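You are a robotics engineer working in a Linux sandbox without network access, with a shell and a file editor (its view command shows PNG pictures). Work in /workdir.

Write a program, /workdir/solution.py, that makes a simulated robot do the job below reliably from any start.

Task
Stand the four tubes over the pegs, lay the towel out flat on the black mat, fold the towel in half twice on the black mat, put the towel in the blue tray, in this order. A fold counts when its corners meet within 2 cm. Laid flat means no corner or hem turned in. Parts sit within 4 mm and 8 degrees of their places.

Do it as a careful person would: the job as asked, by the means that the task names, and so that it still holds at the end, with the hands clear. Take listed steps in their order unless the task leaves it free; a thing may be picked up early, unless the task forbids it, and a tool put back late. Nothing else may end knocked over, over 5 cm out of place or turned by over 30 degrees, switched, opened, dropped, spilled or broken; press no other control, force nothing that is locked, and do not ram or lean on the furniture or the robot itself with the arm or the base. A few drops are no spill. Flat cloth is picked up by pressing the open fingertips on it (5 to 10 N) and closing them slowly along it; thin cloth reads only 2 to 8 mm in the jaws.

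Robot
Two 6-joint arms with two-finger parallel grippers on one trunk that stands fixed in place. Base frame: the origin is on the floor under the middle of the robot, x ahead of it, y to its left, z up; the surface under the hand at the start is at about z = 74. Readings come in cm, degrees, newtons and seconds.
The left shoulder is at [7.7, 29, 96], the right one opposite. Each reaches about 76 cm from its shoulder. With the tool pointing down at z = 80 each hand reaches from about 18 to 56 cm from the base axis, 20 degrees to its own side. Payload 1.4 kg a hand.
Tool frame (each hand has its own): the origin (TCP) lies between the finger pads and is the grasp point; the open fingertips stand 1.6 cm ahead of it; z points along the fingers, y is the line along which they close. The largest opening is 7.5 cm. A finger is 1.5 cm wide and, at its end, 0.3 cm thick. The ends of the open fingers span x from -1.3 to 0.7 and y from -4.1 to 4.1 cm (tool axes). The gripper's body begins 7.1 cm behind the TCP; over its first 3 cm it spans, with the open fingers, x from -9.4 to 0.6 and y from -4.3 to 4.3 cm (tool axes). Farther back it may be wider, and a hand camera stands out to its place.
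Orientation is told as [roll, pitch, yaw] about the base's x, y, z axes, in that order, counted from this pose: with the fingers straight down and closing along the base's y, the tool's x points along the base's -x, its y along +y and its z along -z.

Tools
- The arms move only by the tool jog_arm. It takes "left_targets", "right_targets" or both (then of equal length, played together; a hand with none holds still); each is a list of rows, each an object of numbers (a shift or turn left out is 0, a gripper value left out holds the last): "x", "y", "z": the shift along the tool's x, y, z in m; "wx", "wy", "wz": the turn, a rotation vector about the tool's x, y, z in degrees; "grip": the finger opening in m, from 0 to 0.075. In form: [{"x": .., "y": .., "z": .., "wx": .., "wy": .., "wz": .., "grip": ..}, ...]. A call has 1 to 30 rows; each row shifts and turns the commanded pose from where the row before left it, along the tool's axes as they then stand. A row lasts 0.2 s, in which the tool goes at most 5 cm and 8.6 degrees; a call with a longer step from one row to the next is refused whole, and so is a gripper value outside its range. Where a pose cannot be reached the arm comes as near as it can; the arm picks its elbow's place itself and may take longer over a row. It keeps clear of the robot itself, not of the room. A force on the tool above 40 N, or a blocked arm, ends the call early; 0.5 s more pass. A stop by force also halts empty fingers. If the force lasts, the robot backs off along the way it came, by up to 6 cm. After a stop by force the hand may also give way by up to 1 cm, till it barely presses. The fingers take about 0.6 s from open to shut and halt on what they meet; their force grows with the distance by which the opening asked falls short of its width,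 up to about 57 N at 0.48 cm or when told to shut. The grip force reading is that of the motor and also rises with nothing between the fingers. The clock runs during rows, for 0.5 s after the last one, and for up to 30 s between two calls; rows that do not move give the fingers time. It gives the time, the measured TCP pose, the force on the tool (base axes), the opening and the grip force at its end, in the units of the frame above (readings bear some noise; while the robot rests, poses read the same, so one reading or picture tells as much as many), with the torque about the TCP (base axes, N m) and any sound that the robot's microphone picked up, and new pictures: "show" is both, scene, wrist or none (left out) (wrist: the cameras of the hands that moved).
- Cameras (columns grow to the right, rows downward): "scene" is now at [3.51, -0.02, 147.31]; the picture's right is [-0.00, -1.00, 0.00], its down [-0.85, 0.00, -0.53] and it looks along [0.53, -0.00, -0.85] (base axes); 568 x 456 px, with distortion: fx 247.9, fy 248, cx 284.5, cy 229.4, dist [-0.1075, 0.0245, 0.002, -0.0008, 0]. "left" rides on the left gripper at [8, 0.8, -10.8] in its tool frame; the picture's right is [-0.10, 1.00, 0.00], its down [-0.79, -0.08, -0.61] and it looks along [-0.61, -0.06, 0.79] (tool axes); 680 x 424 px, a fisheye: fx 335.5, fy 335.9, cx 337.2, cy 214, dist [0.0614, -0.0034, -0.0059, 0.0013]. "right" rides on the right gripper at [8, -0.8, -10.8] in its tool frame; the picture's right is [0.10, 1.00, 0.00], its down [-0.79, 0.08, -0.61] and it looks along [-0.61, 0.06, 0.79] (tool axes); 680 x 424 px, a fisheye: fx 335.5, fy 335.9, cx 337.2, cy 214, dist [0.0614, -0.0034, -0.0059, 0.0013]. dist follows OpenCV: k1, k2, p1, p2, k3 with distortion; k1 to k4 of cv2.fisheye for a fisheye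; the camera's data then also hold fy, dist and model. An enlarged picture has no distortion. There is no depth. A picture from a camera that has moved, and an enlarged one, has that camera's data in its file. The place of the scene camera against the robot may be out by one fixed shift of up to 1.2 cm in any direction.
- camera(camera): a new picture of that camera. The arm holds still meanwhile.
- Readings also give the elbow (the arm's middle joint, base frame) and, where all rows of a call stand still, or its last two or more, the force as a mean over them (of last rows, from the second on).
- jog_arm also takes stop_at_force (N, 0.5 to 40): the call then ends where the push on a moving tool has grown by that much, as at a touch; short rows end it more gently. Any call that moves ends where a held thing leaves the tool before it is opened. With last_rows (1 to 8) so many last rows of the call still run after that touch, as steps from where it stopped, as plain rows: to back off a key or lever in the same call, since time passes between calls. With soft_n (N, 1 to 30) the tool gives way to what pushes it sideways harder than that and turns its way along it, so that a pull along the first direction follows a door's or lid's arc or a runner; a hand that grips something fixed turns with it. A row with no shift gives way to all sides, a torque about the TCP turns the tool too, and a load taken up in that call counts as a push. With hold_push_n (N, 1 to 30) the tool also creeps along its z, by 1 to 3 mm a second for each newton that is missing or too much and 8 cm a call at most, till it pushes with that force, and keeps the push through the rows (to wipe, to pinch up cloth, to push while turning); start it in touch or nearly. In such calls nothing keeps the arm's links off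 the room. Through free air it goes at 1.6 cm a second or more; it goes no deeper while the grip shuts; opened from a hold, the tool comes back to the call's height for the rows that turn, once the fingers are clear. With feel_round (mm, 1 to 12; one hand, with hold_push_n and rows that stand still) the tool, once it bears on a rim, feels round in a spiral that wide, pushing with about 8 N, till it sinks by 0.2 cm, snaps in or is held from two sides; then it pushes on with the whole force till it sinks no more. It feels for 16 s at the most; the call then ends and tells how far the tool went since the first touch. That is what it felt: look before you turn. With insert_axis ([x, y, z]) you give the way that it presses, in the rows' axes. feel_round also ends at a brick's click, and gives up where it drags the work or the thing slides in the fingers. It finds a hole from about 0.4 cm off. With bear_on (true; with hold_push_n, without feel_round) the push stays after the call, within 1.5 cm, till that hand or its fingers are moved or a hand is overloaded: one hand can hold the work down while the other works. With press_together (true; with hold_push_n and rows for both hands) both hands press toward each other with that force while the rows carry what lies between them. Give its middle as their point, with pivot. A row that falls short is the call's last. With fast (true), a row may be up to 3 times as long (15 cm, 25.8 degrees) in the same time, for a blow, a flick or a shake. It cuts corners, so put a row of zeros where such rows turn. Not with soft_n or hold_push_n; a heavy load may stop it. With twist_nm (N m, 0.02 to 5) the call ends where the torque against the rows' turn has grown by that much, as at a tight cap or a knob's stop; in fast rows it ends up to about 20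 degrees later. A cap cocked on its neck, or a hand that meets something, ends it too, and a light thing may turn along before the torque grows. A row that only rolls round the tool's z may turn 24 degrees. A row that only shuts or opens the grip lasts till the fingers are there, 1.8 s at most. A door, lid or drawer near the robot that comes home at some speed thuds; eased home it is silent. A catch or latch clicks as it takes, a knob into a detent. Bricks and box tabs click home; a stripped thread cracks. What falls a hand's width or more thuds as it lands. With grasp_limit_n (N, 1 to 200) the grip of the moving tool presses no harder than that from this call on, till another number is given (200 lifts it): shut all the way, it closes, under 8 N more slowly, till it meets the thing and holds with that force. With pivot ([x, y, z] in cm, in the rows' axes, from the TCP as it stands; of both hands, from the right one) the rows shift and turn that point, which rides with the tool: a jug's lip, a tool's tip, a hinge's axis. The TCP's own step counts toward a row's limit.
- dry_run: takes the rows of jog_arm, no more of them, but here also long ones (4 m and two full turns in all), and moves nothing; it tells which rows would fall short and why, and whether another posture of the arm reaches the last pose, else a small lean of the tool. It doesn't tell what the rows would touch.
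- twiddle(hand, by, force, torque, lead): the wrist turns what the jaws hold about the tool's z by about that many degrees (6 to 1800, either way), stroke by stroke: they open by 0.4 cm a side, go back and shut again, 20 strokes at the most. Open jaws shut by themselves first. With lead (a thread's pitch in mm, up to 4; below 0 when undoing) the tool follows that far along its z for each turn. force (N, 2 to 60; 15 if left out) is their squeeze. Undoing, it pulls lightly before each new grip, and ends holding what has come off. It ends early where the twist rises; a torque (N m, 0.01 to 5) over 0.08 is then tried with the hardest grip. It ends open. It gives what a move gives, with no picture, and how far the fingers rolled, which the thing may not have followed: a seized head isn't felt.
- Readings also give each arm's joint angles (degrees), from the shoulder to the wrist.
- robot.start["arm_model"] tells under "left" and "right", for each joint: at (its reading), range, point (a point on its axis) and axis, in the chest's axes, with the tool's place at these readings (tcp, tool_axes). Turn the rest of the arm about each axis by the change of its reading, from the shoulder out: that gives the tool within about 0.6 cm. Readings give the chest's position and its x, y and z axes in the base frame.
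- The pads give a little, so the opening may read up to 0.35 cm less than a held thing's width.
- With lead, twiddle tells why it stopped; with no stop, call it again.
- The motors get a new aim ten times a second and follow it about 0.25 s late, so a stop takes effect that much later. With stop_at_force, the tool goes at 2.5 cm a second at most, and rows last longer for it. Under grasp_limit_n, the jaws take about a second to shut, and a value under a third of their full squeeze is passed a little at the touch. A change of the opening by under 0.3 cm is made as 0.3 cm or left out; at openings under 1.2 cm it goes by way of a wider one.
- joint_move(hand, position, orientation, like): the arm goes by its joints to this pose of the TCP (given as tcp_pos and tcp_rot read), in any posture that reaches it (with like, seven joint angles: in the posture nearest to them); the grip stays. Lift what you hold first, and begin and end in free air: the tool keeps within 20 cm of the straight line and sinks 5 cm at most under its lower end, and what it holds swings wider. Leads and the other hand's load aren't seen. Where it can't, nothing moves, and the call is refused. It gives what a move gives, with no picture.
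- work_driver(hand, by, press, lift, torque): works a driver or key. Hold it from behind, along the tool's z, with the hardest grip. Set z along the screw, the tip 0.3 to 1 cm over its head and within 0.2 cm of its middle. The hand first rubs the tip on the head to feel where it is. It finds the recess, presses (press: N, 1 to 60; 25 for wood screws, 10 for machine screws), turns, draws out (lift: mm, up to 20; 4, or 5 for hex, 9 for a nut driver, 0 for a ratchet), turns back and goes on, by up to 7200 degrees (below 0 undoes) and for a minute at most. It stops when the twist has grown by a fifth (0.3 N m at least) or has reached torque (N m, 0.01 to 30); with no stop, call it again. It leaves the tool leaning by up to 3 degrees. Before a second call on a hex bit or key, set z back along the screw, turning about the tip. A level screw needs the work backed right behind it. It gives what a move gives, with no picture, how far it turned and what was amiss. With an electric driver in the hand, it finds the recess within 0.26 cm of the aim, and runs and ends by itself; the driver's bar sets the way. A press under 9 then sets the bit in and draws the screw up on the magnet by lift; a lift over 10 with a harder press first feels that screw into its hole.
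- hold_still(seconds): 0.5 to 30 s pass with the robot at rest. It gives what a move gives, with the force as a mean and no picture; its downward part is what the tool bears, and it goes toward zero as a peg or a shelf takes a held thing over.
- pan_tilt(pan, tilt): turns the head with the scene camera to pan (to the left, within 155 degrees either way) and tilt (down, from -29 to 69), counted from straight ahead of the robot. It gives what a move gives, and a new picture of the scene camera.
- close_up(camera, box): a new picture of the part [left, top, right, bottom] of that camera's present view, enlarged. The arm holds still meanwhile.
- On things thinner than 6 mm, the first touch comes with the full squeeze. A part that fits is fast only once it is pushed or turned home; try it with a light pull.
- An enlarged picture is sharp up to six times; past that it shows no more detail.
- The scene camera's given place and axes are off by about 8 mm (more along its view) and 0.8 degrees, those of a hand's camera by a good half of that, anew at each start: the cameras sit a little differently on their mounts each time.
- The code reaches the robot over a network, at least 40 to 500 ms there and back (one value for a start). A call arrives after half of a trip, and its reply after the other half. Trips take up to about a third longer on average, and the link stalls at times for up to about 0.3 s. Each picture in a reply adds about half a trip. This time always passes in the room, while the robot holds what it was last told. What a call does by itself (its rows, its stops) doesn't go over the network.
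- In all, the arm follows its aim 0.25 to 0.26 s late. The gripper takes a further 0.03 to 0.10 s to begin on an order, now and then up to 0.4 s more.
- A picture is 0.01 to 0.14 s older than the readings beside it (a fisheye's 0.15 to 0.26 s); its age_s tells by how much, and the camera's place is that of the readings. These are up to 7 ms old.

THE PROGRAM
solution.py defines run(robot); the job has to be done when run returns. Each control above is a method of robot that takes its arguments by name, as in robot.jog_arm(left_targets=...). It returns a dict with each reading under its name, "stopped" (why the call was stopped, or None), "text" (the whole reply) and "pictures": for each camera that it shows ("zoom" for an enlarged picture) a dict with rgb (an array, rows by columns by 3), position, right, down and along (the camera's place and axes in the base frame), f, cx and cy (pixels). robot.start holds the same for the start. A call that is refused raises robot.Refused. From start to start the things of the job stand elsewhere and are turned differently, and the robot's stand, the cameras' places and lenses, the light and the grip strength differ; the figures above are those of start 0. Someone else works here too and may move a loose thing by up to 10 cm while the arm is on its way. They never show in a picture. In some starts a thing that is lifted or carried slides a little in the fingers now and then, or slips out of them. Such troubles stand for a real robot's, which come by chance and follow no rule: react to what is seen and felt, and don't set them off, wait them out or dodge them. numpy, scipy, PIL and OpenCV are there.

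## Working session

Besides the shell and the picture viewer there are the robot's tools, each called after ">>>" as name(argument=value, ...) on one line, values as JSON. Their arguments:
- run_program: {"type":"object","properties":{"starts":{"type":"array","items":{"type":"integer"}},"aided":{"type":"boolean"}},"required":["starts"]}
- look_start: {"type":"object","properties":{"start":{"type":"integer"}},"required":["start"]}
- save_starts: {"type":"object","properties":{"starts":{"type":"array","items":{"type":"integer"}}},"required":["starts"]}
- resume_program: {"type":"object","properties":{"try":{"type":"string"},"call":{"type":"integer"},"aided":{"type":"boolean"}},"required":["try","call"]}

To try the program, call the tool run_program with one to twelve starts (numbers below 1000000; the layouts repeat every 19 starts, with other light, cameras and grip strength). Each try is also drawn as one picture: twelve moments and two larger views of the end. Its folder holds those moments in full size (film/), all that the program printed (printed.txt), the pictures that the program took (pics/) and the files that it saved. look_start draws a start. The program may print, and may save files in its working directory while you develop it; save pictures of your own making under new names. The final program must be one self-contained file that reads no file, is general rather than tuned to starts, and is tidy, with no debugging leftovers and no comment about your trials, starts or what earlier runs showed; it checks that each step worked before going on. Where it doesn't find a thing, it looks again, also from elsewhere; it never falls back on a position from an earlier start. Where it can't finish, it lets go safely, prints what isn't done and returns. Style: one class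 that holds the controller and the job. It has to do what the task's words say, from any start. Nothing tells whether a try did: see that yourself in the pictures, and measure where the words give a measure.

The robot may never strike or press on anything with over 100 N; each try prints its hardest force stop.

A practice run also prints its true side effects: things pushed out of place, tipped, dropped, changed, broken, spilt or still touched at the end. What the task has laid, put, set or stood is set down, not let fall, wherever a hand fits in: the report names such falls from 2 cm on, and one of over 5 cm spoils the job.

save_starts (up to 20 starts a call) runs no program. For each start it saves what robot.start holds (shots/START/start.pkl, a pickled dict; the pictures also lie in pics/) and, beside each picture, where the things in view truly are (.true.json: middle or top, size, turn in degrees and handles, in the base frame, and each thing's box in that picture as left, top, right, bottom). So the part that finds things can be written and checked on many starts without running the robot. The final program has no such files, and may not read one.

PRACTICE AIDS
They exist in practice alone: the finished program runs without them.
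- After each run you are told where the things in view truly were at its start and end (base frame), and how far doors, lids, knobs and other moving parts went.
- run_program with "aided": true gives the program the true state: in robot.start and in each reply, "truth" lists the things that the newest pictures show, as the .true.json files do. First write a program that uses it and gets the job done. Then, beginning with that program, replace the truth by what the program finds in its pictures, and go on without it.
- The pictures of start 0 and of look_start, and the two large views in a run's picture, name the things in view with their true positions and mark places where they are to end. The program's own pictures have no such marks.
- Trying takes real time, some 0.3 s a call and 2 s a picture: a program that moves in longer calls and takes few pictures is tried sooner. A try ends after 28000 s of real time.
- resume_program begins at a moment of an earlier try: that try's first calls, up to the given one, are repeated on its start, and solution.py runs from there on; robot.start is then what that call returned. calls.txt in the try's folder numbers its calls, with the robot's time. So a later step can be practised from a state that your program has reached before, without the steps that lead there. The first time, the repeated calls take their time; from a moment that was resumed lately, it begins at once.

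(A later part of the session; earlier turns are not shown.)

```bash
cd /workdir; cat src/i_fold.py; cat dev/bench.py; cat dev/e45.py; cat dev/build.sh
```

```text
    # ----------------------------------------------------------- folding the towel

    def fold_over(self, holds, ways, arch, tilt):
        """Lead the held edges over their ways (hand: start and end), tilting the fingers back that far."""
        paths = {}
        for hand, (start, end) in ways.items():
            way = end - start
            paths[hand] = [(start + part * way + max(height * self.length(way), 1.4) * UP,
                            self.turn(tilted * tilt * np.cross(UP, self.unit(way))) @ holds[hand]["frame"])
                           for part, height, tilted in arch]
        self.lead_tips(paths, step=2)
        if not all(map(self.holding, holds)):
            raise Blocked("the towel slipped out of the fingers")

    def release(self, *hands):
        self.settle(*hands)
        self.grip(dict.fromkeys(hands, 3))
        self.rise(*hands)
        self.tabs.clear()

    def fold_first(self, towel):
        """Fold the far edge onto the near one, with a hand at each corner; gives where its corners belong."""
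        near, far, margins = towel["corners"][:2], towel["corners"][2:], towel["margins"]
        toward, along = self.unit((near - far).sum(0)), self.unit(far[1] - far[0])
        holds = {hand: self.hold(hand, corner + self.P["inset"] * SIDE[hand] * along, toward, 2.7, 0.9, offs=[0]) for hand, corner in zip(HANDS, far)}
        self.gather(holds)
        starts = np.array([[*self.tip(hand)[:2], MAT_Z] for hand in HANDS])
        if not self.lift(holds, 1) or min(self.now[hand + "_width"] for hand in HANDS) < 0.11:
            self.let_go(dict.fromkeys(HANDS, -toward))
            return None
        aside = (starts - far).mean(0) @ along + self.P["bias"]
        for arch in (ARCH[:3], ARCH[3:]):
            plan = self.see_towel()
            for corner, sides in zip(near, CORNERS):
                tip, seen = self.top_corner(plan, SIDES[sides], margins[sides])
                if seen > 0.5 and self.length(tip - corner) < 3:
                    corner[:] = tip
            self.mark("base", near=near)
            along = self.unit(near[1] - near[0])
            away = np.cross(UP, along)
            ends = near.mean(0) + np.outer(aside + self.length(starts[0] - starts[1]) * np.array([-0.5, 0.5]), along)
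            ends += np.outer(np.add(self.P["targets"], self.P["short"]), away)
            self.fold_over(holds, dict(zip(HANDS, zip(starts, ends))), arch, 15)
        self.release(*HANDS)
        targets = near + np.outer(self.P["targets"], away) + self.P["bias"] * along
        self.smooth_corners(dict(zip(HANDS, targets)), 0.2)
        return targets

    def true_first(self, towel, targets):
        """Shift the corners of the upper layer till they are seen where they belong; False if that fails."""
        for tries in range(3):
            plan = self.see_towel()
            tips = np.array([self.top_corner(plan, SIDES[[0, side]], towel["margins"][[1, side]])[0] for side in (2, 3)])
            off = tips - targets
            self.mark(f"fold1{tries or ''}", TL=tips[0], TR=tips[1], off=off, area=plan["area"])
            if not (np.all(np.abs(off) < [4, 1.5, 1]) and abs(plan["area"] / AREA - 0.52) < 0.04):
                return False
            shifts = {hand: (tip + [3.5, -2.5 * SIDE[hand], 0.2], -far / 0.7 * AHEAD)
                      for hand, tip, far in zip(HANDS, tips, off[:, 0]) if abs(far) > 0.45}
            if not shifts or tries == 2:
                return np.abs(off[:, 0]).max() < 1.2
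            self.drag(shifts)

    def fold_second(self, left, right):
        """Fold the left end onto the right one, given the near corners of both."""
        along = self.unit(right - left)
        holds = {"left": self.hold("left", left + self.P["a"] * np.cross(UP, along), along, 3.5, 0.8, 3, offs=[0])}
        self.gather(holds)
        start = np.r_[self.tip("left")[:2], MAT_Z]
        if not self.lift(holds, 0.8):
            self.let_go({"left": -along}, low=0.8)
            return False
        end = right + (start - left) - ((start - left) @ along + self.P["extra"]) * along - 0.15 * AHEAD
        self.fold_over(holds, {"left": (start, end)}, PEEL, self.P["tilt2"])
        self.release("left")
        self.smooth({"left": (end - 4.3 * along + 0.4 * UP, along)}, 7.4, 5, 7)
        self.pat({"left": (end + self.P["extra"] * along, along)})
        self.pat({"left": (right + 1.0 * np.cross(UP, along), along)})
        self.park("left")
        return True

    def true_second(self, towel):
        """Shift the corner of the uppermost layer till it is seen where it belongs; gives the plan view, if that works."""
        target = towel["corners"][1] + [0.2, -0.1, 0]
        for tries in range(3):
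            plan = self.see_towel(MAT_Z + 0.7)
            tip, seen = self.top_corner(plan, SIDES[[0, 3]], towel["margins"][[0, 2]])
            off = tip - target
            self.mark(f"fold2{tries or ''}", T=tip, seen=seen, off=off, area=plan["area"])
            if not (self.length(off) < 3 and seen > 0.5):
                return None
            if self.length(off) < 0.5 or tries == 2:
                return plan
            self.drag({"left": (tip + [2.5, 2.5, 0.6], -off / 0.7)})

    # ------------------------------------------------------ the towel into the tray

    def draw_into_tray(self, plan):
        """Pinch the folded towel in the middle of its last fold, and draw it over the rim into the tray."""
        def over(way):
            return [middle + far * along + height * UP for far, height in way]

        middle, along = self.find_tray()
        points = plan["grid"][plan["cloth"]]
        points = points[np.abs(points[:, 0] - np.percentile(points[:, 0], (2, 98)).mean()) < 1]
        hold = self.hold("left", points[points[:, 1].argmax()], -LEFT, 1.6, 0.6, 5, offs=[0], via=over(RIM_WAY))
        self.gather({"left": hold}, 4)
        if not self.lift({"left": hold}):
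            self.let_go({"left": LEFT}, low=1.2)
            return None
        frame = self.about(2, self.heading(along) - 90) @ hold["frame"]
        self.lead_tips({"left": [(self.tip("left") + [0, 3, 2], hold["frame"]), (over(RIM_WAY)[0], frame)]}, step=2)
        self.call("hold_still", seconds=0.5)
        middle, along = self.fit_tray(self.look("left")) or (middle, along)
        frame = self.about(2, self.heading(along) - 90) @ hold["frame"]
        self.lead_tips({"left": [(tip, frame) for tip in over(RIM_WAY)]}, step=2)
        self.release("left")
        return middle, along

import json
def layers(j):
    C=j.corners_true()[0]
    return None if C is None or not hasattr(j,'order') else C[j.order][[1,3,2,0]]
def R(x): return None if x is None else np.round(np.nan_to_num(x,nan=99),2).tolist()
def rec(j,tag,**kw):
    L=layers(j); j.log('REC',json.dumps(dict(tag=tag,round=j.round,P=j.P,pic=j.last,L=R(L),**{k:R(v) for k,v in kw.items()})))
Dev.mark=rec
def folds(j,t):
    F,m=t['corners'],t['margins']; T=j.corners_true()[0]; j.order=np.linalg.norm(F[:,None]-T,axis=2).argmin(1)
    rec(j,'flat',F=F,m=m,missing=t['missing']); j.towel=t; j.save(f'flat{j.round}')
    j.tag='fold1'; targets=j.fold_first(t)
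    if targets is None: return j.log('MISS fold1')
    if not j.true_first(t,targets): return j.log('BAD fold1')
    j.save(f'fold1{j.round}'); j.tag='fold2'
    if not j.fold_second(F[0],F[1]): return j.log('MISS fold2')
    plan=j.true_second(t)
    if plan is None: return j.log('BAD fold2')
    j.plan=plan; j.save(f'fold2{j.round}'); del j.plan
    j.tag='tray'; tray=j.draw_into_tray(plan)
    if tray is None: return j.log('MISS tray')
    plan=j.see_from_hand('left',tray[0],(13,15),TRAY_FLOOR+0.7); tt=j.truth('tray')
    rec(j,'tray',p=tray[0],yaw=j.heading(tray[1]),area=plan['area'],true=np.r_[j.cal(tt[0]['top']),0] if tt else None)
    j.sweep({'left':(j.parked('left')[0]+[0,4,10],j.parked('left')[1])}); j.shot(tray[0]+np.array([[13,15,0],[-13,-15,0],[13,-15,0],[-13,15,0]]),'tray'); rec(j,'tray2'); j.park('left'); j.save(f'tray{j.round}')
def once(j):
    j.tag='see'; folds(j,j.spread_towel(True))
def bench(j):
    j.P=params(j.no); j.round=0; j.calibrate(); j.true_scene(); j.save('cal')
    while j.now['t']<UNTIL:
        j.P=params(j.no+j.round*5)
        try: once(j)
        except Blocked: j.put_down()
        j.round+=1
UNTIL=750
def params(n): return dict(inset=(1.5,2.5)[n//2%2],bias=(0.4,0.9)[n%2],short=(2.1,2.9),targets=(-0.7,0.4),a=(6.4,5.2)[n//2%2],extra=3.2,tilt2=(0,7)[n//4%2])
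main=bench
#!/bin/bash
# usage: build.sh experiment.py ...
cd /workdir; cat src/*.py dev/mixin.py "$@" > solution.py; python3 -m py_compile solution.py; rm -rf __pycache__; python3 -m pyflakes solution.py 2>/dev/null | grep -i undefined
```

```bash
cd /workdir; cat src/g_cloth_see.py; cat src/d_cam.py
```

```text
    # ------------------------------------------------------------ seeing the towel

    def plan_view(self, view, middle, half, z=MAT_Z):
        """A picture laid onto the level z as seen from above: rows along x, columns along y."""
        x, y = (middle[i] + np.arange(-half[i], half[i], CELL) for i in (0, 1))
        grid = np.stack([*np.meshgrid(x, y, indexing="ij"), np.full((len(x), len(y)), z)], -1)
        rgb = cv2.remap(view["rgb"], self.project(view, grid).astype(np.float32), None, cv2.INTER_CUBIC)
        return rgb, grid

    def cloth(self, rgb, dark):
        """Where a picture in which the mat is that dark shows the towel's white or red, and how red it is."""
        light, over_red, over_blue = self.tints(rgb, 0.8)
        pale = (light > 1.8 * dark) & (over_red + over_blue < 0.22) & (over_blue > -0.2) & (over_red < 0.12)
        red = (over_red < -0.15) & (over_blue < 0.25) & (light * np.exp(-over_red) > 1.4 * dark)
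        cloth = ndimage.binary_fill_holes(ndimage.binary_closing(ndimage.binary_opening(pale | red), iterations=2))
        white = np.percentile(-over_red[cloth], 30) if cloth.any() else 0
        return cloth, np.where(cloth, -over_red - white, 0)

    @staticmethod
    def sample(plan, image, points):
        """The values that an image of a plan view has at points."""
        cells = (np.asarray(points)[..., :2] - plan["grid"][0, 0, :2]) / CELL
        return ndimage.map_coordinates(image, np.moveaxis(cells, -1, 0), order=1, output=float, cval=-9)

    def towel_plan(self, view, middle, half, z, dark=None):
        """The towel, lying at about the height z, as seen from above; dark is the mat's brightness, if it is not in view."""
        rgb, grid = self.plan_view(view, middle, half, z)
        cloth, red = self.cloth(rgb, dark or np.percentile(rgb[50:-50, 50:-50, 1], 20) + 4)
        for x, y, *_ in self.obstacles:
            cloth &= self.length(grid[..., :2] - [x, y]) > 5.5
        cloth = self.largest(cloth)
        inside = CELL * (ndimage.distance_transform_edt(cloth) - ndimage.distance_transform_edt(~cloth))
        plan = dict(rgb=rgb, grid=grid, cloth=cloth, red=red * cloth, inside=inside, area=cloth.sum() * CELL ** 2)
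        return dict(plan, crossings=self.crossings(plan))

    def crossings(self, plan):
        """The crossings of the red stripes: each one's point and the directions of its two stripes."""
        red = ndimage.gaussian_filter(plan["red"], 0.15 / CELL)
        peaks = (red == ndimage.maximum_filter(red, round(1.5 / CELL))) & (red > 0.45)
        headings = np.arange(0, 180, 3)
        arms = np.r_[-1.5:-0.6:0.2, 0.7:1.6:0.2][:, None, None] * self.level(headings)
        square = np.abs(np.abs(headings[:, None] - headings) - 90)
        found = []
        for point in plan["grid"][peaks]:
            stripe = np.minimum(self.sample(plan, plan["red"], point + arms), 0.3).mean(0)
            pair = np.argmax(np.where(square < 35, stripe[:, None] + stripe - 2e-5 * square ** 2, -1))
            found.append((point, self.level(headings[list(divmod(pair, len(headings)))])))
        return found

    def hems(self, plan, point, directions):
        """How far the cloth goes on from a point in some directions; 9 where that is more than a check."""
        steps = np.arange(0, CHECK, 0.05)
        outside = self.sample(plan, plan["inside"], point + steps[:, None, None] * directions) < 0
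        return np.where(outside.any(0), steps[outside.argmax(0)], 9)

    def corners(self, plan):
        """The towel's corners that lie open on the mat, told from the ends of folds by their stripes.

        Each has its tip, the directions of its two edges, a doubt, and how much of the tip is missing.
        """
        found = []
        for (point, stripes), signs in itertools.product(plan["crossings"], itertools.product((1, -1), repeat=2)):
            edges = stripes * np.array(signs)[:, None]
            hems = self.hems(plan, point, -edges)
            tip = point - hems @ edges
            rim = self.sample(plan, plan["inside"], tip + np.arange(1, 6)[:, None, None] * edges)
            missing = -self.sample(plan, plan["inside"], [tip])[0]
            doubt = (3 * np.abs(hems - np.clip(hems, *HEM)).sum() + 2 * max(3.6 - hems.sum(), 0)
                     + 2 * abs(edges[0] @ edges[1]) + 3 * np.minimum(np.abs(rim), 1).mean() + max(missing, 0))
            if doubt < 3:
                found.append(dict(tip=tip, edges=edges, doubt=doubt, missing=missing))
        found.sort(key=lambda corner: corner["doubt"])
        return [corner for i, corner in enumerate(found)
                if all(self.length(corner["tip"] - better["tip"]) > 2 for better in found[:i])]

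    def margins(self, plan):
        """How far the outermost stripes of the spread towel are from its SIDES."""
        hems = np.array([self.hems(plan, point, SIDES) for point, _ in plan["crossings"]]).reshape(-1, 4)
        return np.array([np.median(side[side < HEM[1] + 0.6]) if (side < HEM[1] + 0.6).any() else 0 for side in hems.T])

    def top_corner(self, plan, outward, margins):
        """Where a corner of the uppermost layer would lie if it were pressed flat, and how much of that was seen.

        outward are the directions out over its two edges, and margins those of these edges.  Each of the
        four crossings that are nearest to the corner tells where it is.
        """
        checks, weights = np.array([[0, 0], [1, 0], [0, 1], [1, 1]]), np.array([0.55, 0.18, 0.18, 0.09])
        tips = []
        for point, stripes in plan["crossings"]:
            along = outward @ stripes.T
            ways = self.unit((stripes * np.sign(along)[..., None])[[0, 1], np.abs(along).argmax(1)] + outward)
            tips.append(point * [1, 1, 0] + MAT_Z * UP + (margins + CHECK * checks - 0.1) @ ways)
        tips, weights = np.reshape(tips, (-1, 3)), np.tile(weights, len(tips))
        votes = weights * (self.length(tips[:, None] - tips) < 1.6)
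        seen = votes.sum(1)
        tips = votes @ tips / seen[:, None]
        likely = ((votes > 0).sum(1) > 1) & (self.sample(plan, plan["inside"], tips) > np.where(seen > 0.5, -2.3, -1.8))
        if not likely.any():
            return np.full(3, np.nan), 0
        best = np.argmax(np.where(likely, tips @ outward.sum(0) + 2.5 * seen, -np.inf))
        return tips[best], seen[best]

    def farthest(self, plan, direction):
        """The towel's farthest point in a direction, told like a corner."""
        points = plan["grid"][plan["cloth"]]
        tip = points[np.argmax(points @ direction)]
        inward = self.heading(points[self.length(points - tip) < 3.5].mean(0) - tip)
        return dict(tip=tip, edges=self.level(inward + np.array([45, -45])), doubt=4, missing=0)

    def tips(self, plan):
        """The open corners, and the other points that stick out."""
        found = list(plan["corners"])
        for direction in self.level(np.arange(0, 360, 45)):
            tip = self.farthest(plan, direction)
            if all(self.length(tip["tip"] - known["tip"]) > 4 for known in found):
                found.append(tip)
        return found

    def see_towel(self, z=MAT_Z + 0.3):
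        """A new look at the mat and the table beyond it: their plan view, with the towel's open corners."""
        middle, half = self.mat[:2] + [3, 0], self.mat[3:] + [6, 2.5]
        view = self.close_look(self.overview, [*middle, z] + np.stack(self.every((-1, 1), (-1, 1), [0]), -1) * [*half, 0])
        plan = self.towel_plan(view, middle, half, z)
        return dict(plan, corners=self.corners(plan))

    def spread(self, plan):
        """If the towel lies open and square to the mat: its CORNERS, how much of each tip is missing, and its margins."""
        if plan["area"] < 0.95 * AREA:
            return None
        margins = self.margins(plan)
        corners = np.array([self.top_corner(plan, SIDES[sides], margins[sides])[0] for sides in CORNERS])
        sides = np.r_[corners[::2, 1] - corners[1::2, 1] - TOWEL[0], corners[2:, 0] - corners[:2, 0] - TOWEL[1]]
        if not np.all(np.abs(sides) < 1.5):
            return None
        return dict(corners=corners, missing=-self.sample(plan, plan["inside"], corners), margins=margins, area=plan["area"])

    def well_placed(self, towel, leeway):
        """Whether the open towel lies on the mat and in reach.

        It is a little out of square, and should lean to the right: the second fold takes that back.
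        """
        corners = towel["corners"]
        off_mat = np.abs((corners[:, :2] - self.mat[:2]) @ self.about(2, self.mat[2])[:2, :2]) - self.mat[3:]
        lean = (corners[2:] - corners[:2]).mean(0) @ self.unit((corners[::2] - corners[1::2]).sum(0))
        return off_mat.max() < -0.3 and np.abs(corners[:, 0] - 42.7).max() < 15.7 + leeway and lean < 0.2 + leeway ** 2

    def lies_flat(self, towel, leeway):
        """Whether no corner or hem of the open towel is turned in."""
        return (towel["missing"] - [0.8, 0.8, 0.6, 0.6]).max() < 0.3 * leeway and towel["area"] > (0.98 - 0.01 * leeway) * AREA

    def heap_in(self, view):
        """The middle of the heaped towel, known by its red stripes; None if a picture does not show it."""
        rgb, grid = self.plan_view(view, self.mat[:2] + [5, 13], (24, 37), TABLE_Z + 2.5)
        stripes = ndimage.binary_opening(self.cloth(rgb, GREY)[1] > 0.1) & (grid[..., 1] < self.wall)
        patch = self.largest(ndimage.distance_transform_edt(~stripes) < 2.5 / CELL) & stripes
        return np.percentile(grid[patch], (2, 98), axis=0).mean(0) if patch.sum() * CELL ** 2 > 12 else None

    def find_heap(self):
        """Look for the towel all over the table, with the left arm out of the way in one way after another."""
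        table = np.stack(self.every(self.mat[0] + np.array([-20, 30]), self.mat[1] + np.array([-25, 50]), [TABLE_Z]), -1)
        for shift in ([0, 4, 10], [8, -30, 6], [0, 0, 0]):
            heap = self.heap_in(self.close_look(self.overview, table))
            if heap is not None:
                return heap
            self.sweep({"left": (self.parked("left")[0] + shift, self.parked("left")[1])})
        raise Unfinished("the towel was not found")

    def fit_tray(self, view):
        """The middle of the tray's floor and the direction of its length; None if too little of its blue is seen."""
        rgb, grid = (image[::3, ::3] for image in self.plan_view(view, (45, self.mat[1] + 5), (35, 55), TRAY_RIM))
        signs = (self.tints(rgb)[2] < -0.25).astype(np.float32) - self.table_and_grey(rgb)[0]
        patch, fits = np.stack(np.meshgrid(*[np.arange(-18, 18.1, 3 * CELL)] * 2, indexing="ij"), -1), []
        for heading in range(0, 180, 2):
            out = (np.abs(patch @ self.about(2, heading)[:2, :2]) - TRAY - 0.3).max(-1)
            score = cv2.filter2D(signs, -1, np.where(out < 0, 1.0, -1.0 * (out < 1.5)), borderType=cv2.BORDER_CONSTANT)
            fits.append((score.max() * (3 * CELL) ** 2, heading, grid.reshape(-1, 3)[score.argmax()]))
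        score, heading, middle = max(fits, key=lambda fit: fit[0])
        return (np.r_[middle[:2], TRAY_FLOOR], self.level(heading)) if score > 150 else None

    def find_tray(self):
        """Look for the tray from the head, then from the left hand, till it is seen."""
        tray = self.fit_tray(self.look("scene"))
        for x in (30, 42):
            if tray is None:
                self.sweep({"left": (np.array([x, self.mat[1] + 25, TABLE_Z + 24]), self.axes())}, grip=7.5)
                self.call("hold_still", seconds=0.5)
                tray = self.fit_tray(self.look("left")) or self.fit_tray(self.look("scene"))
        if tray is None:
            raise Unfinished("the tray was not found")
        return tray

    def see_from_hand(self, hand, middle, half, z):
        """The plan view of the towel about a point, as a hand's camera sees it from above."""
        spot = np.r_[middle[:2], TABLE_Z + 17]
        self.sweep({hand: self.easy(hand, spot, self.axes(), self.axes())}, grip=7.5)
        self.call("hold_still", seconds=0.5)
        return self.towel_plan(self.look(hand), middle, half, z, GREY)

    # ------------------------------------------------------------------- cameras

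    def look(self, camera, box=None):
        """A new picture, whole or of a box, with the camera's calibrated place."""
        if box is None:
            picture = self.call("camera", camera=camera)["pictures"][camera]
        else:
            picture = self.call("close_up", camera=camera, box=[int(v) for v in box])["pictures"]["zoom"]
        told = (np.array(picture["position"]), np.column_stack([picture[k] for k in ("right", "down", "along")]))
        view = dict(picture, camera=camera, told=told, joints=None if camera == "scene" else self.joints(camera))
        view["place"] = self.camera_place(view, self.scene_error if camera == "scene" else self.arm_error[camera])
        if camera not in self.gains:
            self.gains[camera] = GREY / self.own_grey(view)
        gains = self.gains[camera]
        view["rgb"] = np.minimum(picture["rgb"] * gains, 255 * gains.min()).astype(np.float32)  # glare stays white
        return view

    def own_grey(self, view):
        """The colour that dark grey has in a whole picture: the robot's plate, or for a hand's camera the mat."""
        a, b, _, d = PLATE_TOP if view["camera"] == "scene" else self.mat_corners()
        u, v = self.every(*[np.linspace(0.15, 0.85, 30)] * 2)
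        pixels = self.project(view, a + np.outer(u, b - a) + np.outer(v, d - a)).astype(int)
        columns, rows = pixels[((pixels >= 0) & (pixels < view["rgb"].shape[1::-1])).all(1)].T
        colours = cv2.blur(view["rgb"].astype(np.float32), (5, 5))[rows, columns] + 1
        return np.median(colours / colours[:, 1:2], axis=0) * np.median(colours[:, 1])

    def camera_place(self, view, error):
        p, frame = view["told"]
        if view["camera"] != "scene":
            read, read_frame = self.chain(view["camera"], view["joints"])[0]
            true, true_frame = self.true_pose(view["camera"], view["joints"], error)
            shift = true_frame @ read_frame.T
            p, frame = true + shift @ (p - read), shift @ frame
        return p + frame @ error[-6:-3], frame @ self.turn(error[-3:])

    @staticmethod
    def project(view, points):
        """Pixels of points."""
        local = (np.asarray(points, float) - view["place"][0]) @ view["place"][1]
        x, y, z = np.moveaxis(local, -1, 0)
        k, model = view.get("dist"), view.get("model")
        if model == "fisheye":
            r = np.hypot(x, y) + 1e-9
            angle = np.arctan2(r, z)
            scale = angle * np.polyval([*k[::-1], 1], angle ** 2) / r
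            x, y = x * scale, y * scale
        else:
            x, y = x / np.maximum(z, 1e-3), y / np.maximum(z, 1e-3)
        if model == "radial":
            r2 = x * x + y * y
            scale = np.polyval([k[4], k[1], k[0], 1], r2)
            x, y = (x * scale + 2 * k[2] * x * y + k[3] * (r2 + 2 * x * x),
                    y * scale + k[2] * (r2 + 2 * y * y) + 2 * k[3] * x * y)
        return np.stack([view["cx"] + view["f"] * x, view["cy"] + view.get("fy", view["f"]) * y], -1)

    def rays(self, view, pixels):
        """Directions of pixels, in the camera's own axes."""
        flat = np.asarray(pixels, float).reshape(-1, 1, 2)
        matrix = np.array([[view["f"], 0, view["cx"]], [0, view.get("fy", view["f"]), view["cy"]], [0, 0, 1.0]])
        undo = cv2.fisheye.undistortPoints if view.get("model") == "fisheye" else cv2.undistortPoints
        xy = undo(flat, matrix, np.array(view.get("dist", np.zeros(5)), float)).reshape(np.shape(pixels))
        return self.unit(np.concatenate([xy, np.ones_like(xy[..., :1])], -1))

    def at_height(self, view, pixels, z):
        """The points at the height z that pixels show."""
        p, frame = view["place"]
        d = self.rays(view, pixels) @ frame.T
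        return p + d * ((z - p[2]) / np.minimum(d[..., 2], -1e-3))[..., None]

    def close_look(self, view, points):
        """An enlarged picture, from the camera of a whole view, that takes in the points."""
        height, width = view["rgb"].shape[:2]
        pixels = self.project(view, points)
        middle = (pixels.min(0) + pixels.max(0)) / 2
        half = np.maximum(np.ptp(pixels, axis=0) / 2, 30)
        low, high = np.maximum(middle - half, 0), np.minimum(middle + half, [width, height])
        return self.look(view["camera"], [*low, *high])

    @staticmethod
    def tints(rgb, blur=1.0):
        """Brightness, and the log ratios of green to red and of green to blue."""
        r, g, b = np.moveaxis(cv2.GaussianBlur(np.maximum(rgb, 0), (0, 0), blur) + 4, -1, 0)
        return g, np.log(g / r), np.log(g / b)

    def table_and_grey(self, rgb):
        light, over_red, over_blue = self.tints(rgb)
        green = over_red + over_blue
        table = (green > 0.24) & (over_red > 0.1) & (over_blue > 0.02)
        grey = (np.abs(green) < 0.16) & (np.abs(over_red - over_blue) < 0.3) & (light < 2.1 * GREY)
        return ndimage.binary_opening(table), ndimage.binary_opening(grey)

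    def table_top(self, view):
        """Where a picture shows the table's green, and all that lies within its outline."""
        table = self.largest(self.table_and_grey(view["rgb"])[0])
        within = np.zeros(table.shape, np.uint8)
        if table.any():
            cv2.fillConvexPoly(within, cv2.convexHull(np.argwhere(table)[:, ::-1].copy()), 1)
        return table, within > 0

    # --------------------------------------------------------------- calibration

    def mat_corners(self, mat=None, grow=0.0):
        x, y, yaw, depth, width = self.mat if mat is None else mat
        signs = np.array([[1, -1, 0], [1, 1, 0], [-1, 1, 0], [-1, -1, 0]])
        return [x, y, MAT_Z] + (signs * [depth + grow, width + grow, 0]) @ self.turn([0, 0, yaw]).T

    def find_mat(self, view):
        """The mat is the largest dark patch that the table's green surrounds."""
        dark = self.table_and_grey(view["rgb"])[1] & self.table_top(view)[1]
        patch = self.largest(ndimage.binary_opening(dark, iterations=4))
        if patch.sum() < 2000:
            return None
        points = self.at_height(view, np.argwhere(patch)[:, ::-1], MAT_Z)[:, :2].astype(np.float32)
        (x, y), size, yaw = cv2.minAreaRect(points)
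        quarters = int(round(yaw / 90))
        return np.array([x, y, yaw - 90 * quarters, *np.roll(size, quarters) / 2])

    @staticmethod
    def largest(mask):
        labels, count = ndimage.label(mask)
        return labels == 1 + np.argmax(np.bincount(labels.ravel())[1:]) if count else mask

    def mat_edges(self, view):
        """Rays to the mat's edges in a picture, as a list of (edge's number, rays)."""
        table, grey = self.table_and_grey(view["rgb"])
        green = self.tints(view["rgb"])[0]
        slope = np.stack([cv2.Sobel(green, cv2.CV_32F, 1, 0), cv2.Sobel(green, cv2.CV_32F, 0, 1)], -1) / 8
        steep = np.linalg.norm(slope, axis=-1)
        usable = np.pad(np.ones(np.subtract(steep.shape, 14), np.uint8), 7)
        if view.get("model") == "fisheye":
            cv2.fillPoly(usable, [OWN_HAND], 0)
        rows, columns = np.nonzero(usable & (steep > 2))
        across = np.round(5 * self.unit(slope[rows, columns])).astype(int)
        between = table[rows + across[:, 1], columns + across[:, 0]] & grey[rows - across[:, 1], columns - across[:, 0]]
        rows, columns = rows[between], columns[between]
        if len(rows) < 50:
            return []
        pixels, out, here = np.c_[columns, rows], self.unit(slope[rows, columns]), steep[rows, columns]
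        before, after = (ndimage.map_coordinates(steep, (pixels + s * out).T[::-1], order=1) for s in (-1, 1))
        crest = (here > before) & (here >= after)
        pixels = (pixels + out * (0.5 * (before - after) / (before - 2 * here + after - 1e-6))[:, None])[crest]
        rays, outer = self.rays(view, pixels), self.rays(view, pixels + out[crest])
        corners = (self.mat_corners() - view["place"][0]) @ view["place"][1]
        inward = self.unit(np.cross(np.roll(corners, -1, 0), corners))
        within = (rays @ inward.T > -0.17).all(1)
        found, dice = [], np.random.default_rng(0)
        for edge, normal in enumerate(inward):
            mine = rays[within & (np.abs(rays @ normal) < 0.17) & (self.unit(outer - rays) @ normal < -0.85)]
            if len(mine) < 40:
                continue
            planes = self.unit(np.cross(*mine[dice.integers(len(mine), size=(2, 150))]))
            hits = (np.abs(planes @ mine.T) * view["f"] < 0.7) & (np.abs(planes @ normal) > 0.98)[:, None]
            mine = mine[hits[hits.sum(1).argmax()]]
            if len(mine) >= 40:
                _, along, plane = np.linalg.svd(mine, full_matrices=False)[2]
                ends = mine[np.argsort(mine @ along)[[len(mine) // 8, -len(mine) // 8]]]
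                found.append((edge, ends - np.outer(ends @ plane, plane)))
        return found

    def sight_mat(self, view):
        edges = self.mat_edges(view)
        self.sightings.append(({k: view[k] for k in ("camera", "told", "joints")}, edges))
        return len(edges)

    def adjust(self):
        """Fit the mat and the errors of arms and cameras to all sightings of the mat's edges."""
        size = len(ARM_DOUBT)
        doubt = np.r_[ARM_DOUBT, ARM_DOUBT, SCENE_DOUBT]

        def split(x):
            return {"left": x[:size], "right": x[size:2 * size], "scene": x[2 * size:-5]}, x[-5:]

        def misses(x):
            errors, mat = split(x)
            corners, out = self.mat_corners(mat), []
            for view, edges in self.sightings:
                p, frame = self.camera_place(view, errors[view["camera"]])
                sides = np.roll(corners, -1, 0) - corners
                facing = np.cross(sides, p - corners)[:, 2:] < 0  # there the mat's foot is seen
                normals = self.unit(np.cross(corners - facing * UP * (MAT_Z - TABLE_Z) - p, sides)) @ frame
                noise = 0.0005 if view["camera"] == "scene" else 0.004
                out += [rays @ normals[edge] / noise for edge, rays in edges]
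            out = np.concatenate(out)
            return np.r_[out / (1 + (out / 3) ** 2) ** 0.25, x[:-5] / doubt, (mat - self.mat) / 5]

        start = np.r_[self.arm_error["left"], self.arm_error["right"], self.scene_error, self.mat]
        errors, self.mat = split(least_squares(misses, start, method="lm", ftol=1e-4).x)
        self.scene_error = errors.pop("scene")
        self.arm_error = errors

    def calibrate(self):
        """Show the mat to every camera from several postures and fit the robot's errors to it."""
        for hand in HANDS:
            self.take_over(hand, self.joints_for(hand, self.parked(hand)))
        for pan in (0, 10, -10):
            self.call("pan_tilt", pan=pan, tilt=58)
            self.call("hold_still", seconds=0.5)
            self.overview = self.look("scene")
            self.mat = self.find_mat(self.overview)
            if self.mat is not None:
                break
        else:
            raise Unfinished("the mat was not found")
        self.sight_mat(self.close_look(self.overview, self.mat_corners(grow=3)))
        for hand, side in zip(HANDS, (1, -1)):
            for dx, dy, z, heading, lean, tip in CALIBRATION:
                p = np.array([max(self.mat[0] + dx, 24), self.mat[1] + side * dy, TABLE_Z + z])
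                pose = p, self.axes(-side * heading, lean, -side * tip)
                if self.room(hand, pose) > 0.7:
                    with contextlib.suppress(Blocked):
                        self.sweep({hand: pose}, grip=7.5)
                        self.call("hold_still", seconds=0.5)
                        self.sight_mat(self.look(hand))
            self.park(hand)
        self.adjust()
        self.overview["place"] = self.camera_place(self.overview, self.scene_error)
        green = np.argwhere(self.table_top(self.overview)[0])[:, ::-1]
        self.wall = np.percentile(self.at_height(self.overview, green, TABLE_Z)[:, 1], 99.8)
```

```bash
cd /workdir; cat dev/mixin.py; cat dev/f2.py; cat dev/e49.py; cat dev/r2.py; cat dev/recs.py
```

```text
import pickle, time, sys, os
np.set_printoptions(precision=2, suppress=True, linewidth=200)
class Dev(Job):
    def __init__(self, robot):
        super().__init__(robot); self.calls = 0; self.t0 = time.time(); self.logf = open('log.txt', 'w'); self.tag = ''
        os.makedirs('v', exist_ok=True)
    def log(self, *a):
        print(f"[{self.calls} t={self.now.get('t')} rt={time.time()-self.t0:.0f}]", *a, file=self.logf, flush=True)
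    def call(self, tool, **kw):
        r = super().call(tool, **kw); self.calls += 1
        known = ('left_', 'right_', 'chest', 'head pan', 'left joints', 'right joints')
        odd = {k: v for k, v in r.items() if not k.startswith(known) and k not in ('t', 'text', 'pictures', 'truth', 'taken', 'stops so far') and v}
        if odd: self.log('ODD', tool, odd)
        return r
    def look(self, camera, box=None):
        v = super().look(camera, box)
        d = {k: x for k, x in v.items() if k != 'rgb'}; d['truth'] = self.now.get('truth'); d['mat'] = self.mat; d['gain'] = self.gains[camera]
        d['hands'] = {h: self.pose(h) for h in HANDS}; d['widths'] = {h: self.now.get(h + '_width') for h in HANDS}
        name = f'v/{self.calls:04d}_{camera}' + ('' if box is None else '_z')
        pickle.dump(d, open(name + '.pkl', 'wb')); cv2.imwrite(name + '.png', np.round(v['rgb'] / d['gain'])[:, :, ::-1].astype(np.uint8)); self.last = v['name'] = name
        return v
    def say(self, h, tag=''):
        p, R = self.pose(h); g, G = self.aim(h)
        self.log(tag, h, 'tip', self.tip(h), 'err', p - g, 'z', R[:, 2], 'x', R[:, 0], 'F', np.array(self.now[h + '_contact_force']), 'w', self.now[h + '_width'], 'g', self.now[h + '_gripper_force'])
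    def save(self, name):
        d = {k: v for k, v in self.__dict__.items() if k not in ('robot', 'logf', 't0', 'nudges')}
        pickle.dump(d, open(f'state_{name}.pkl', 'wb')); self.log('SAVED', name)
    def restore(self, run, name):
        self.__dict__.update(pickle.load(open(f'/workdir/runs/{run}/state_{name}.pkl', 'rb')))
        self.now.update(self.robot.start)
        if isinstance(self.obstacles, dict): self.obstacles = list(self.obstacles.values())
    def truth(self, name):
        return [t for t in (self.now.get('truth') or []) if t['name'] == name]
    def cal(self, p):
        T = np.array(self.mat_true)
        return (np.asarray(p, float) - T) @ self.turn([0, 0, self.mat[2]]).T + [self.mat[0], self.mat[1], MAT_Z]
    def corners_true(self):
        t = self.truth('towel')
        if self.truth('black mat'): self.mat_true = self.truth('black mat')[0]['top']
        return (self.cal(t[0]['own_corners']), t[0]['lies_open']) if t else (None, None)
    def note(self, tag):
        c, o = self.corners_true()
        self.log('shot', self.last, tag, '[[]]' if c is None else c.round(1).tolist(), o or 0, None if c is None else np.linalg.norm(c - np.roll(c, -1, 0), axis=1))
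    def shot(self, pts, tag):
        v = self.close_look(self.overview, pts); self.note(tag); return v
    def hang(self):
        w = super().hang(); self.log('MARK hung', w); return w
    def trail(self, hand):
        self.log('TRAIL', hand, self.now[hand + '_width']); super().trail(hand)
    def put_down(self):
        self.log('BLOCKED', sys.exc_info()[1]); super().put_down()
    def see_towel(self, z=MAT_Z + 0.3, tag=None):
        plan = super().see_towel(z); self.note(tag or self.tag or 'see')
        self.log('corners', round(plan['area']), [(c['tip'][:2].round(1).tolist(), round(c['doubt'], 1), round(c['missing'], 1)) for c in plan['corners']])
        return plan
    def lift(self, holds, *a):
        ok = super().lift(holds, *a)
        for h in holds: self.say(h, f'PINCH {ok} room {holds[h]["room"]:.1f} at {holds[h]["tip"]}')
        return ok
    @property
    def no(self): return int(os.getcwd().split('start')[-1])
    @property
    def run_no(self): return int(os.getcwd().split('/')[-1][:3])
    def true_scene(self):
        self.look('scene'); self.corners_true(); self.see_tubes()
    def see_tubes(self):
        b = super().see_tubes(); self.log('BENCH', b['covered'], len(b['pegs']), [t[:2].round(1).tolist() for t in b['tubes']]); return b
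    def move_tube(self, hand, tube, peg, height, A, B):
        self.log('PLAN', tube, peg, height, 'lean', round(np.degrees(np.arcsin(-A[2, 0]))), 'heads', [round(float(self.heading(F[:, 1]) - 90)) for F in (A, B)], 'rooms', self.room(hand, (tube + height * UP, A)).round(1), self.room(hand, (peg + height * UP, B)).round(1))
        super().move_tube(hand, tube, peg, height, A, B)
    def review_tube(self, hand, view):
        a = self.tube; super().review_tube(hand, view); self.log('REVIEW', a[0], self.tube[0] - a[0], self.tube[1] - a[1], 'foot', self.held_tube(hand)[0], 'err', self.pose(hand)[0] - self.aim(hand)[0])
    def fit_peg(self, view, foot, *a):
        g = super().fit_peg(view, foot, *a)
        if a: self.log('PEG', g if g is None else g - foot)
        return g
    def fit_tube(self, view, foot, axis=UP, doubt=(1, 1, .01, .01, .01)):
        g = super().fit_tube(view, foot, axis, doubt)
        if doubt[2] == 0.5: self.log('TUBE', g and (g[0] - foot, g[2]))
        return g
def run(robot):
    j = Dev(robot)
    try: main(j)
    except Exception as e:
        import traceback; j.log('CRASH', traceback.format_exc()); print('CRASH', repr(e)[:80])
HAND2='left'
import json,glob
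def layers(j):
    C=j.corners_true()[0]
    return None if C is None else C[j.order][[1,3,2,0]]
fm=lambda v:'('+','.join(f'{x:4.1f}' for x in v)+')'
def stage(j,tag,at=None,wrist=False):
    at=j.tip(HAND2) if at is None else at
    j.close_look(j.overview,at*[1,1,0]+[0,0,75]+np.array([[9,11,0],[-9,-11,0],[9,-11,0],[-9,11,0]])); L=layers(j); j.pics.append((tag,j.last))
    if L is not None: j.log('ST',f'{tag:8}','L1',fm(L[0]-j.towel['corners'][1]),*[fm(L[i]-L[0]) for i in (1,2,3)],'3-4',fm(L[2]-L[3]),'tip-4',fm(j.tip(HAND2)-L[3]),'w',j.now[HAND2+'_width'],'pair %.1f'%np.linalg.norm(L[:,None]-L,axis=2).max())
    if wrist: j.look(HAND2); j.pics.append((tag,j.last))
    json.dump(j.pics,open('stages.json','w'))
def begin(j,name='fold10'):
    j.restore(f'{SRC}_start{j.no}',name); j.pics=[]; j.look('scene'); j.corners_true()
SRC=132; HAND2='left'
V={137:dict(a=8,deep=3.5,extra=3.4),138:dict(a=6.4,deep=2.3,extra=2.3),139:dict(a=6.4,deep=5.2,extra=5.0),140:dict(a=9.5,deep=3.5,extra=3.4)}
def main(j):
    begin(j); self=j; left,right=j.towel['corners'][:2]; P=V[j.run_no]; j.log('P',P)
    along = self.unit(right - left); away=np.cross(UP, along); at=right+[5,6,0]
    holds = {"left": self.hold("left", left + P["a"] * away, along, P['deep'], 0.8, 3, offs=[0])}
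    self.gather(holds)
    start = np.r_[self.tip("left")[:2], MAT_Z]
    self.lift(holds, 0.8); j.log('P w',j.now['left_width'])
    end = right + (start - left) - ((start - left) @ along + P["extra"]) * along - 0.15 * AHEAD
    self.fold_over(holds, {"left": (start, end)}, PEEL, 0)
    self.release("left"); self.park('left'); stage(j,'release',at)
    self.smooth({"left": (right + P['a']*away - 5.5 * along + 0.4 * UP, along)}, 7.4, 4, 7); self.park('left'); stage(j,'mid',at)
    out=self.unit(2*along-away)
    self.smooth({"left": (right - 4.8*out + 0.5 * UP, out)}, 6.0, 3.5, 5)
    self.park("left"); stage(j,'corner',at)
import sys; sys.path.insert(0,'/workdir/dev')
from recs import *
RS=recs(sys.argv[1])
for n,d in RS:
    if 'flat' not in d: continue
    a=d['flat']; F=a['F']; P=a['P']
    print(f"== {n} P",{k:v for k,v in P.items() if k in ('inset','bias','tilt2')},'near',f(F[0][:2]),f(F[1][:2]),'far',f(F[2][:2]),f(F[3][:2]),'miss',a['missing'])
    for t in ('fold1','fold11','fold12'):
        if t in d:
            b=d[t]; L=b['L']
            print(f"  {t:7}",'mv',f((L[3]-a['L'][3])[:2]),f((L[0]-a['L'][0])[:2]),'| err',f(L[2]-L[3]),f(L[1]-L[0]),'| off',f(b['off'][0][:2]),f(b['off'][1][:2]),'meas-true',f((b['TL']-L[2])[:2]),f((b['TR']-L[1])[:2]),round(b['area']))
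    for t in ('fold2','fold21','fold22','tray','tray2'):
        if t in d and d[t]['L'] is not None:
            b=d[t]; L=b['L']
            print(f"  {t:7}",*[f(L[i]-L[0]) for i in (1,2,3)],f'| {pair(L):.1f} |',*(['L1-est',f((L[0]-F[1])[:2]),'off',f(b['off'][:2]),'m-t',f((b['T']-L[3])[:2]),b['seen']] if 'off' in b else []),round(b['area']) if 'area' in b else '')
import sys,glob,json,re,numpy as np
def recs(pat):
    out=[]
    for r in sorted(glob.glob('/workdir/runs/'+pat)):
        d={}
        for l in open(r+'/log.txt'):
            if ' REC ' in l:
                x=json.loads(l.split(' REC ')[1]); x={k:(np.array(v,float) if isinstance(v,list) else v) for k,v in x.items()}; x['run']=r; x['call']=int(l[1:].split()[0]); d.setdefault(x['round'],{})[x['tag']]=x
        out+=[(r.split('start')[1]+'.'+str(k),v) for k,v in d.items()]
    return out
f=lambda v:'('+','.join(f'{x:4.1f}' for x in v)+')' if v is not None else 'None'
def pair(L): return np.linalg.norm(L[:,None]-L,axis=2).max()
if __name__=='__main__':
  RS=recs(sys.argv[1]); what=sys.argv[2] if len(sys.argv)>2 else '12t'
  if '1' in what:
    print('fold1: short | base moved L,R | true err L, R | measured L,R (vs base est)')
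    for n,d in RS:
        if 'fold1' not in d: continue
        a,b=d['flat'],d['fold1']; L=b['L']; F=a['F']
        print(f"{n:5}",b['P']['short'],'near',f(F[0][:2]),'mv',f((L[3]-a['L'][3])),f((L[0]-a['L'][0])),'| err',f(L[2]-L[3]),f(L[1]-L[0]),'| meas',*[f((b[k]-F[i])[:2]) if b[k] is not None else None for i,k in enumerate(('TL','TR'))],round(b['area']))
  if '2' in what:
    print('fold2: extra | L1 moved | L2-L1, L3-L1, L4-L1 | pair | meas')
    for n,d in RS:
        if 'fold2' not in d: continue
        a,b=d['fold1'],d['fold2']; L=b['L']
        print(f"{n:5}",b['P']['extra'],'mv',f((L[0]-a['L'][0])[:2]),'|',*[f(L[i]-L[0]) for i in (1,2,3)],f'| {pair(L):.1f} | meas',f((b['T']-d['flat']['F'][1])[:2]) if b['T'] is not None else None,round(b['area']))
  if 't' in what:
    print('tray: deep | change of L2-L1, L3-L1, L4-L1 | pair | L1 in tray | fit err')
    for n,d in RS:
        if 'tray' not in d or d['tray']['L'] is None: continue
        a,b=d['fold2'],d['tray']; L=b['L']; A=a['L']; t=b['true']
        print(f"{n:5}",b['P']['deep'],'|',*[f(L[i]-L[0]-A[i]+A[0]) for i in (1,2,3)],f'| {pair(A):.1f}->{pair(L):.1f} |',*([f((L[0]-t[:3])),f((b['p']-t[:3])[:2]),round(b['yaw']-t[3])] if t is not None else []),round(b['area']))
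```

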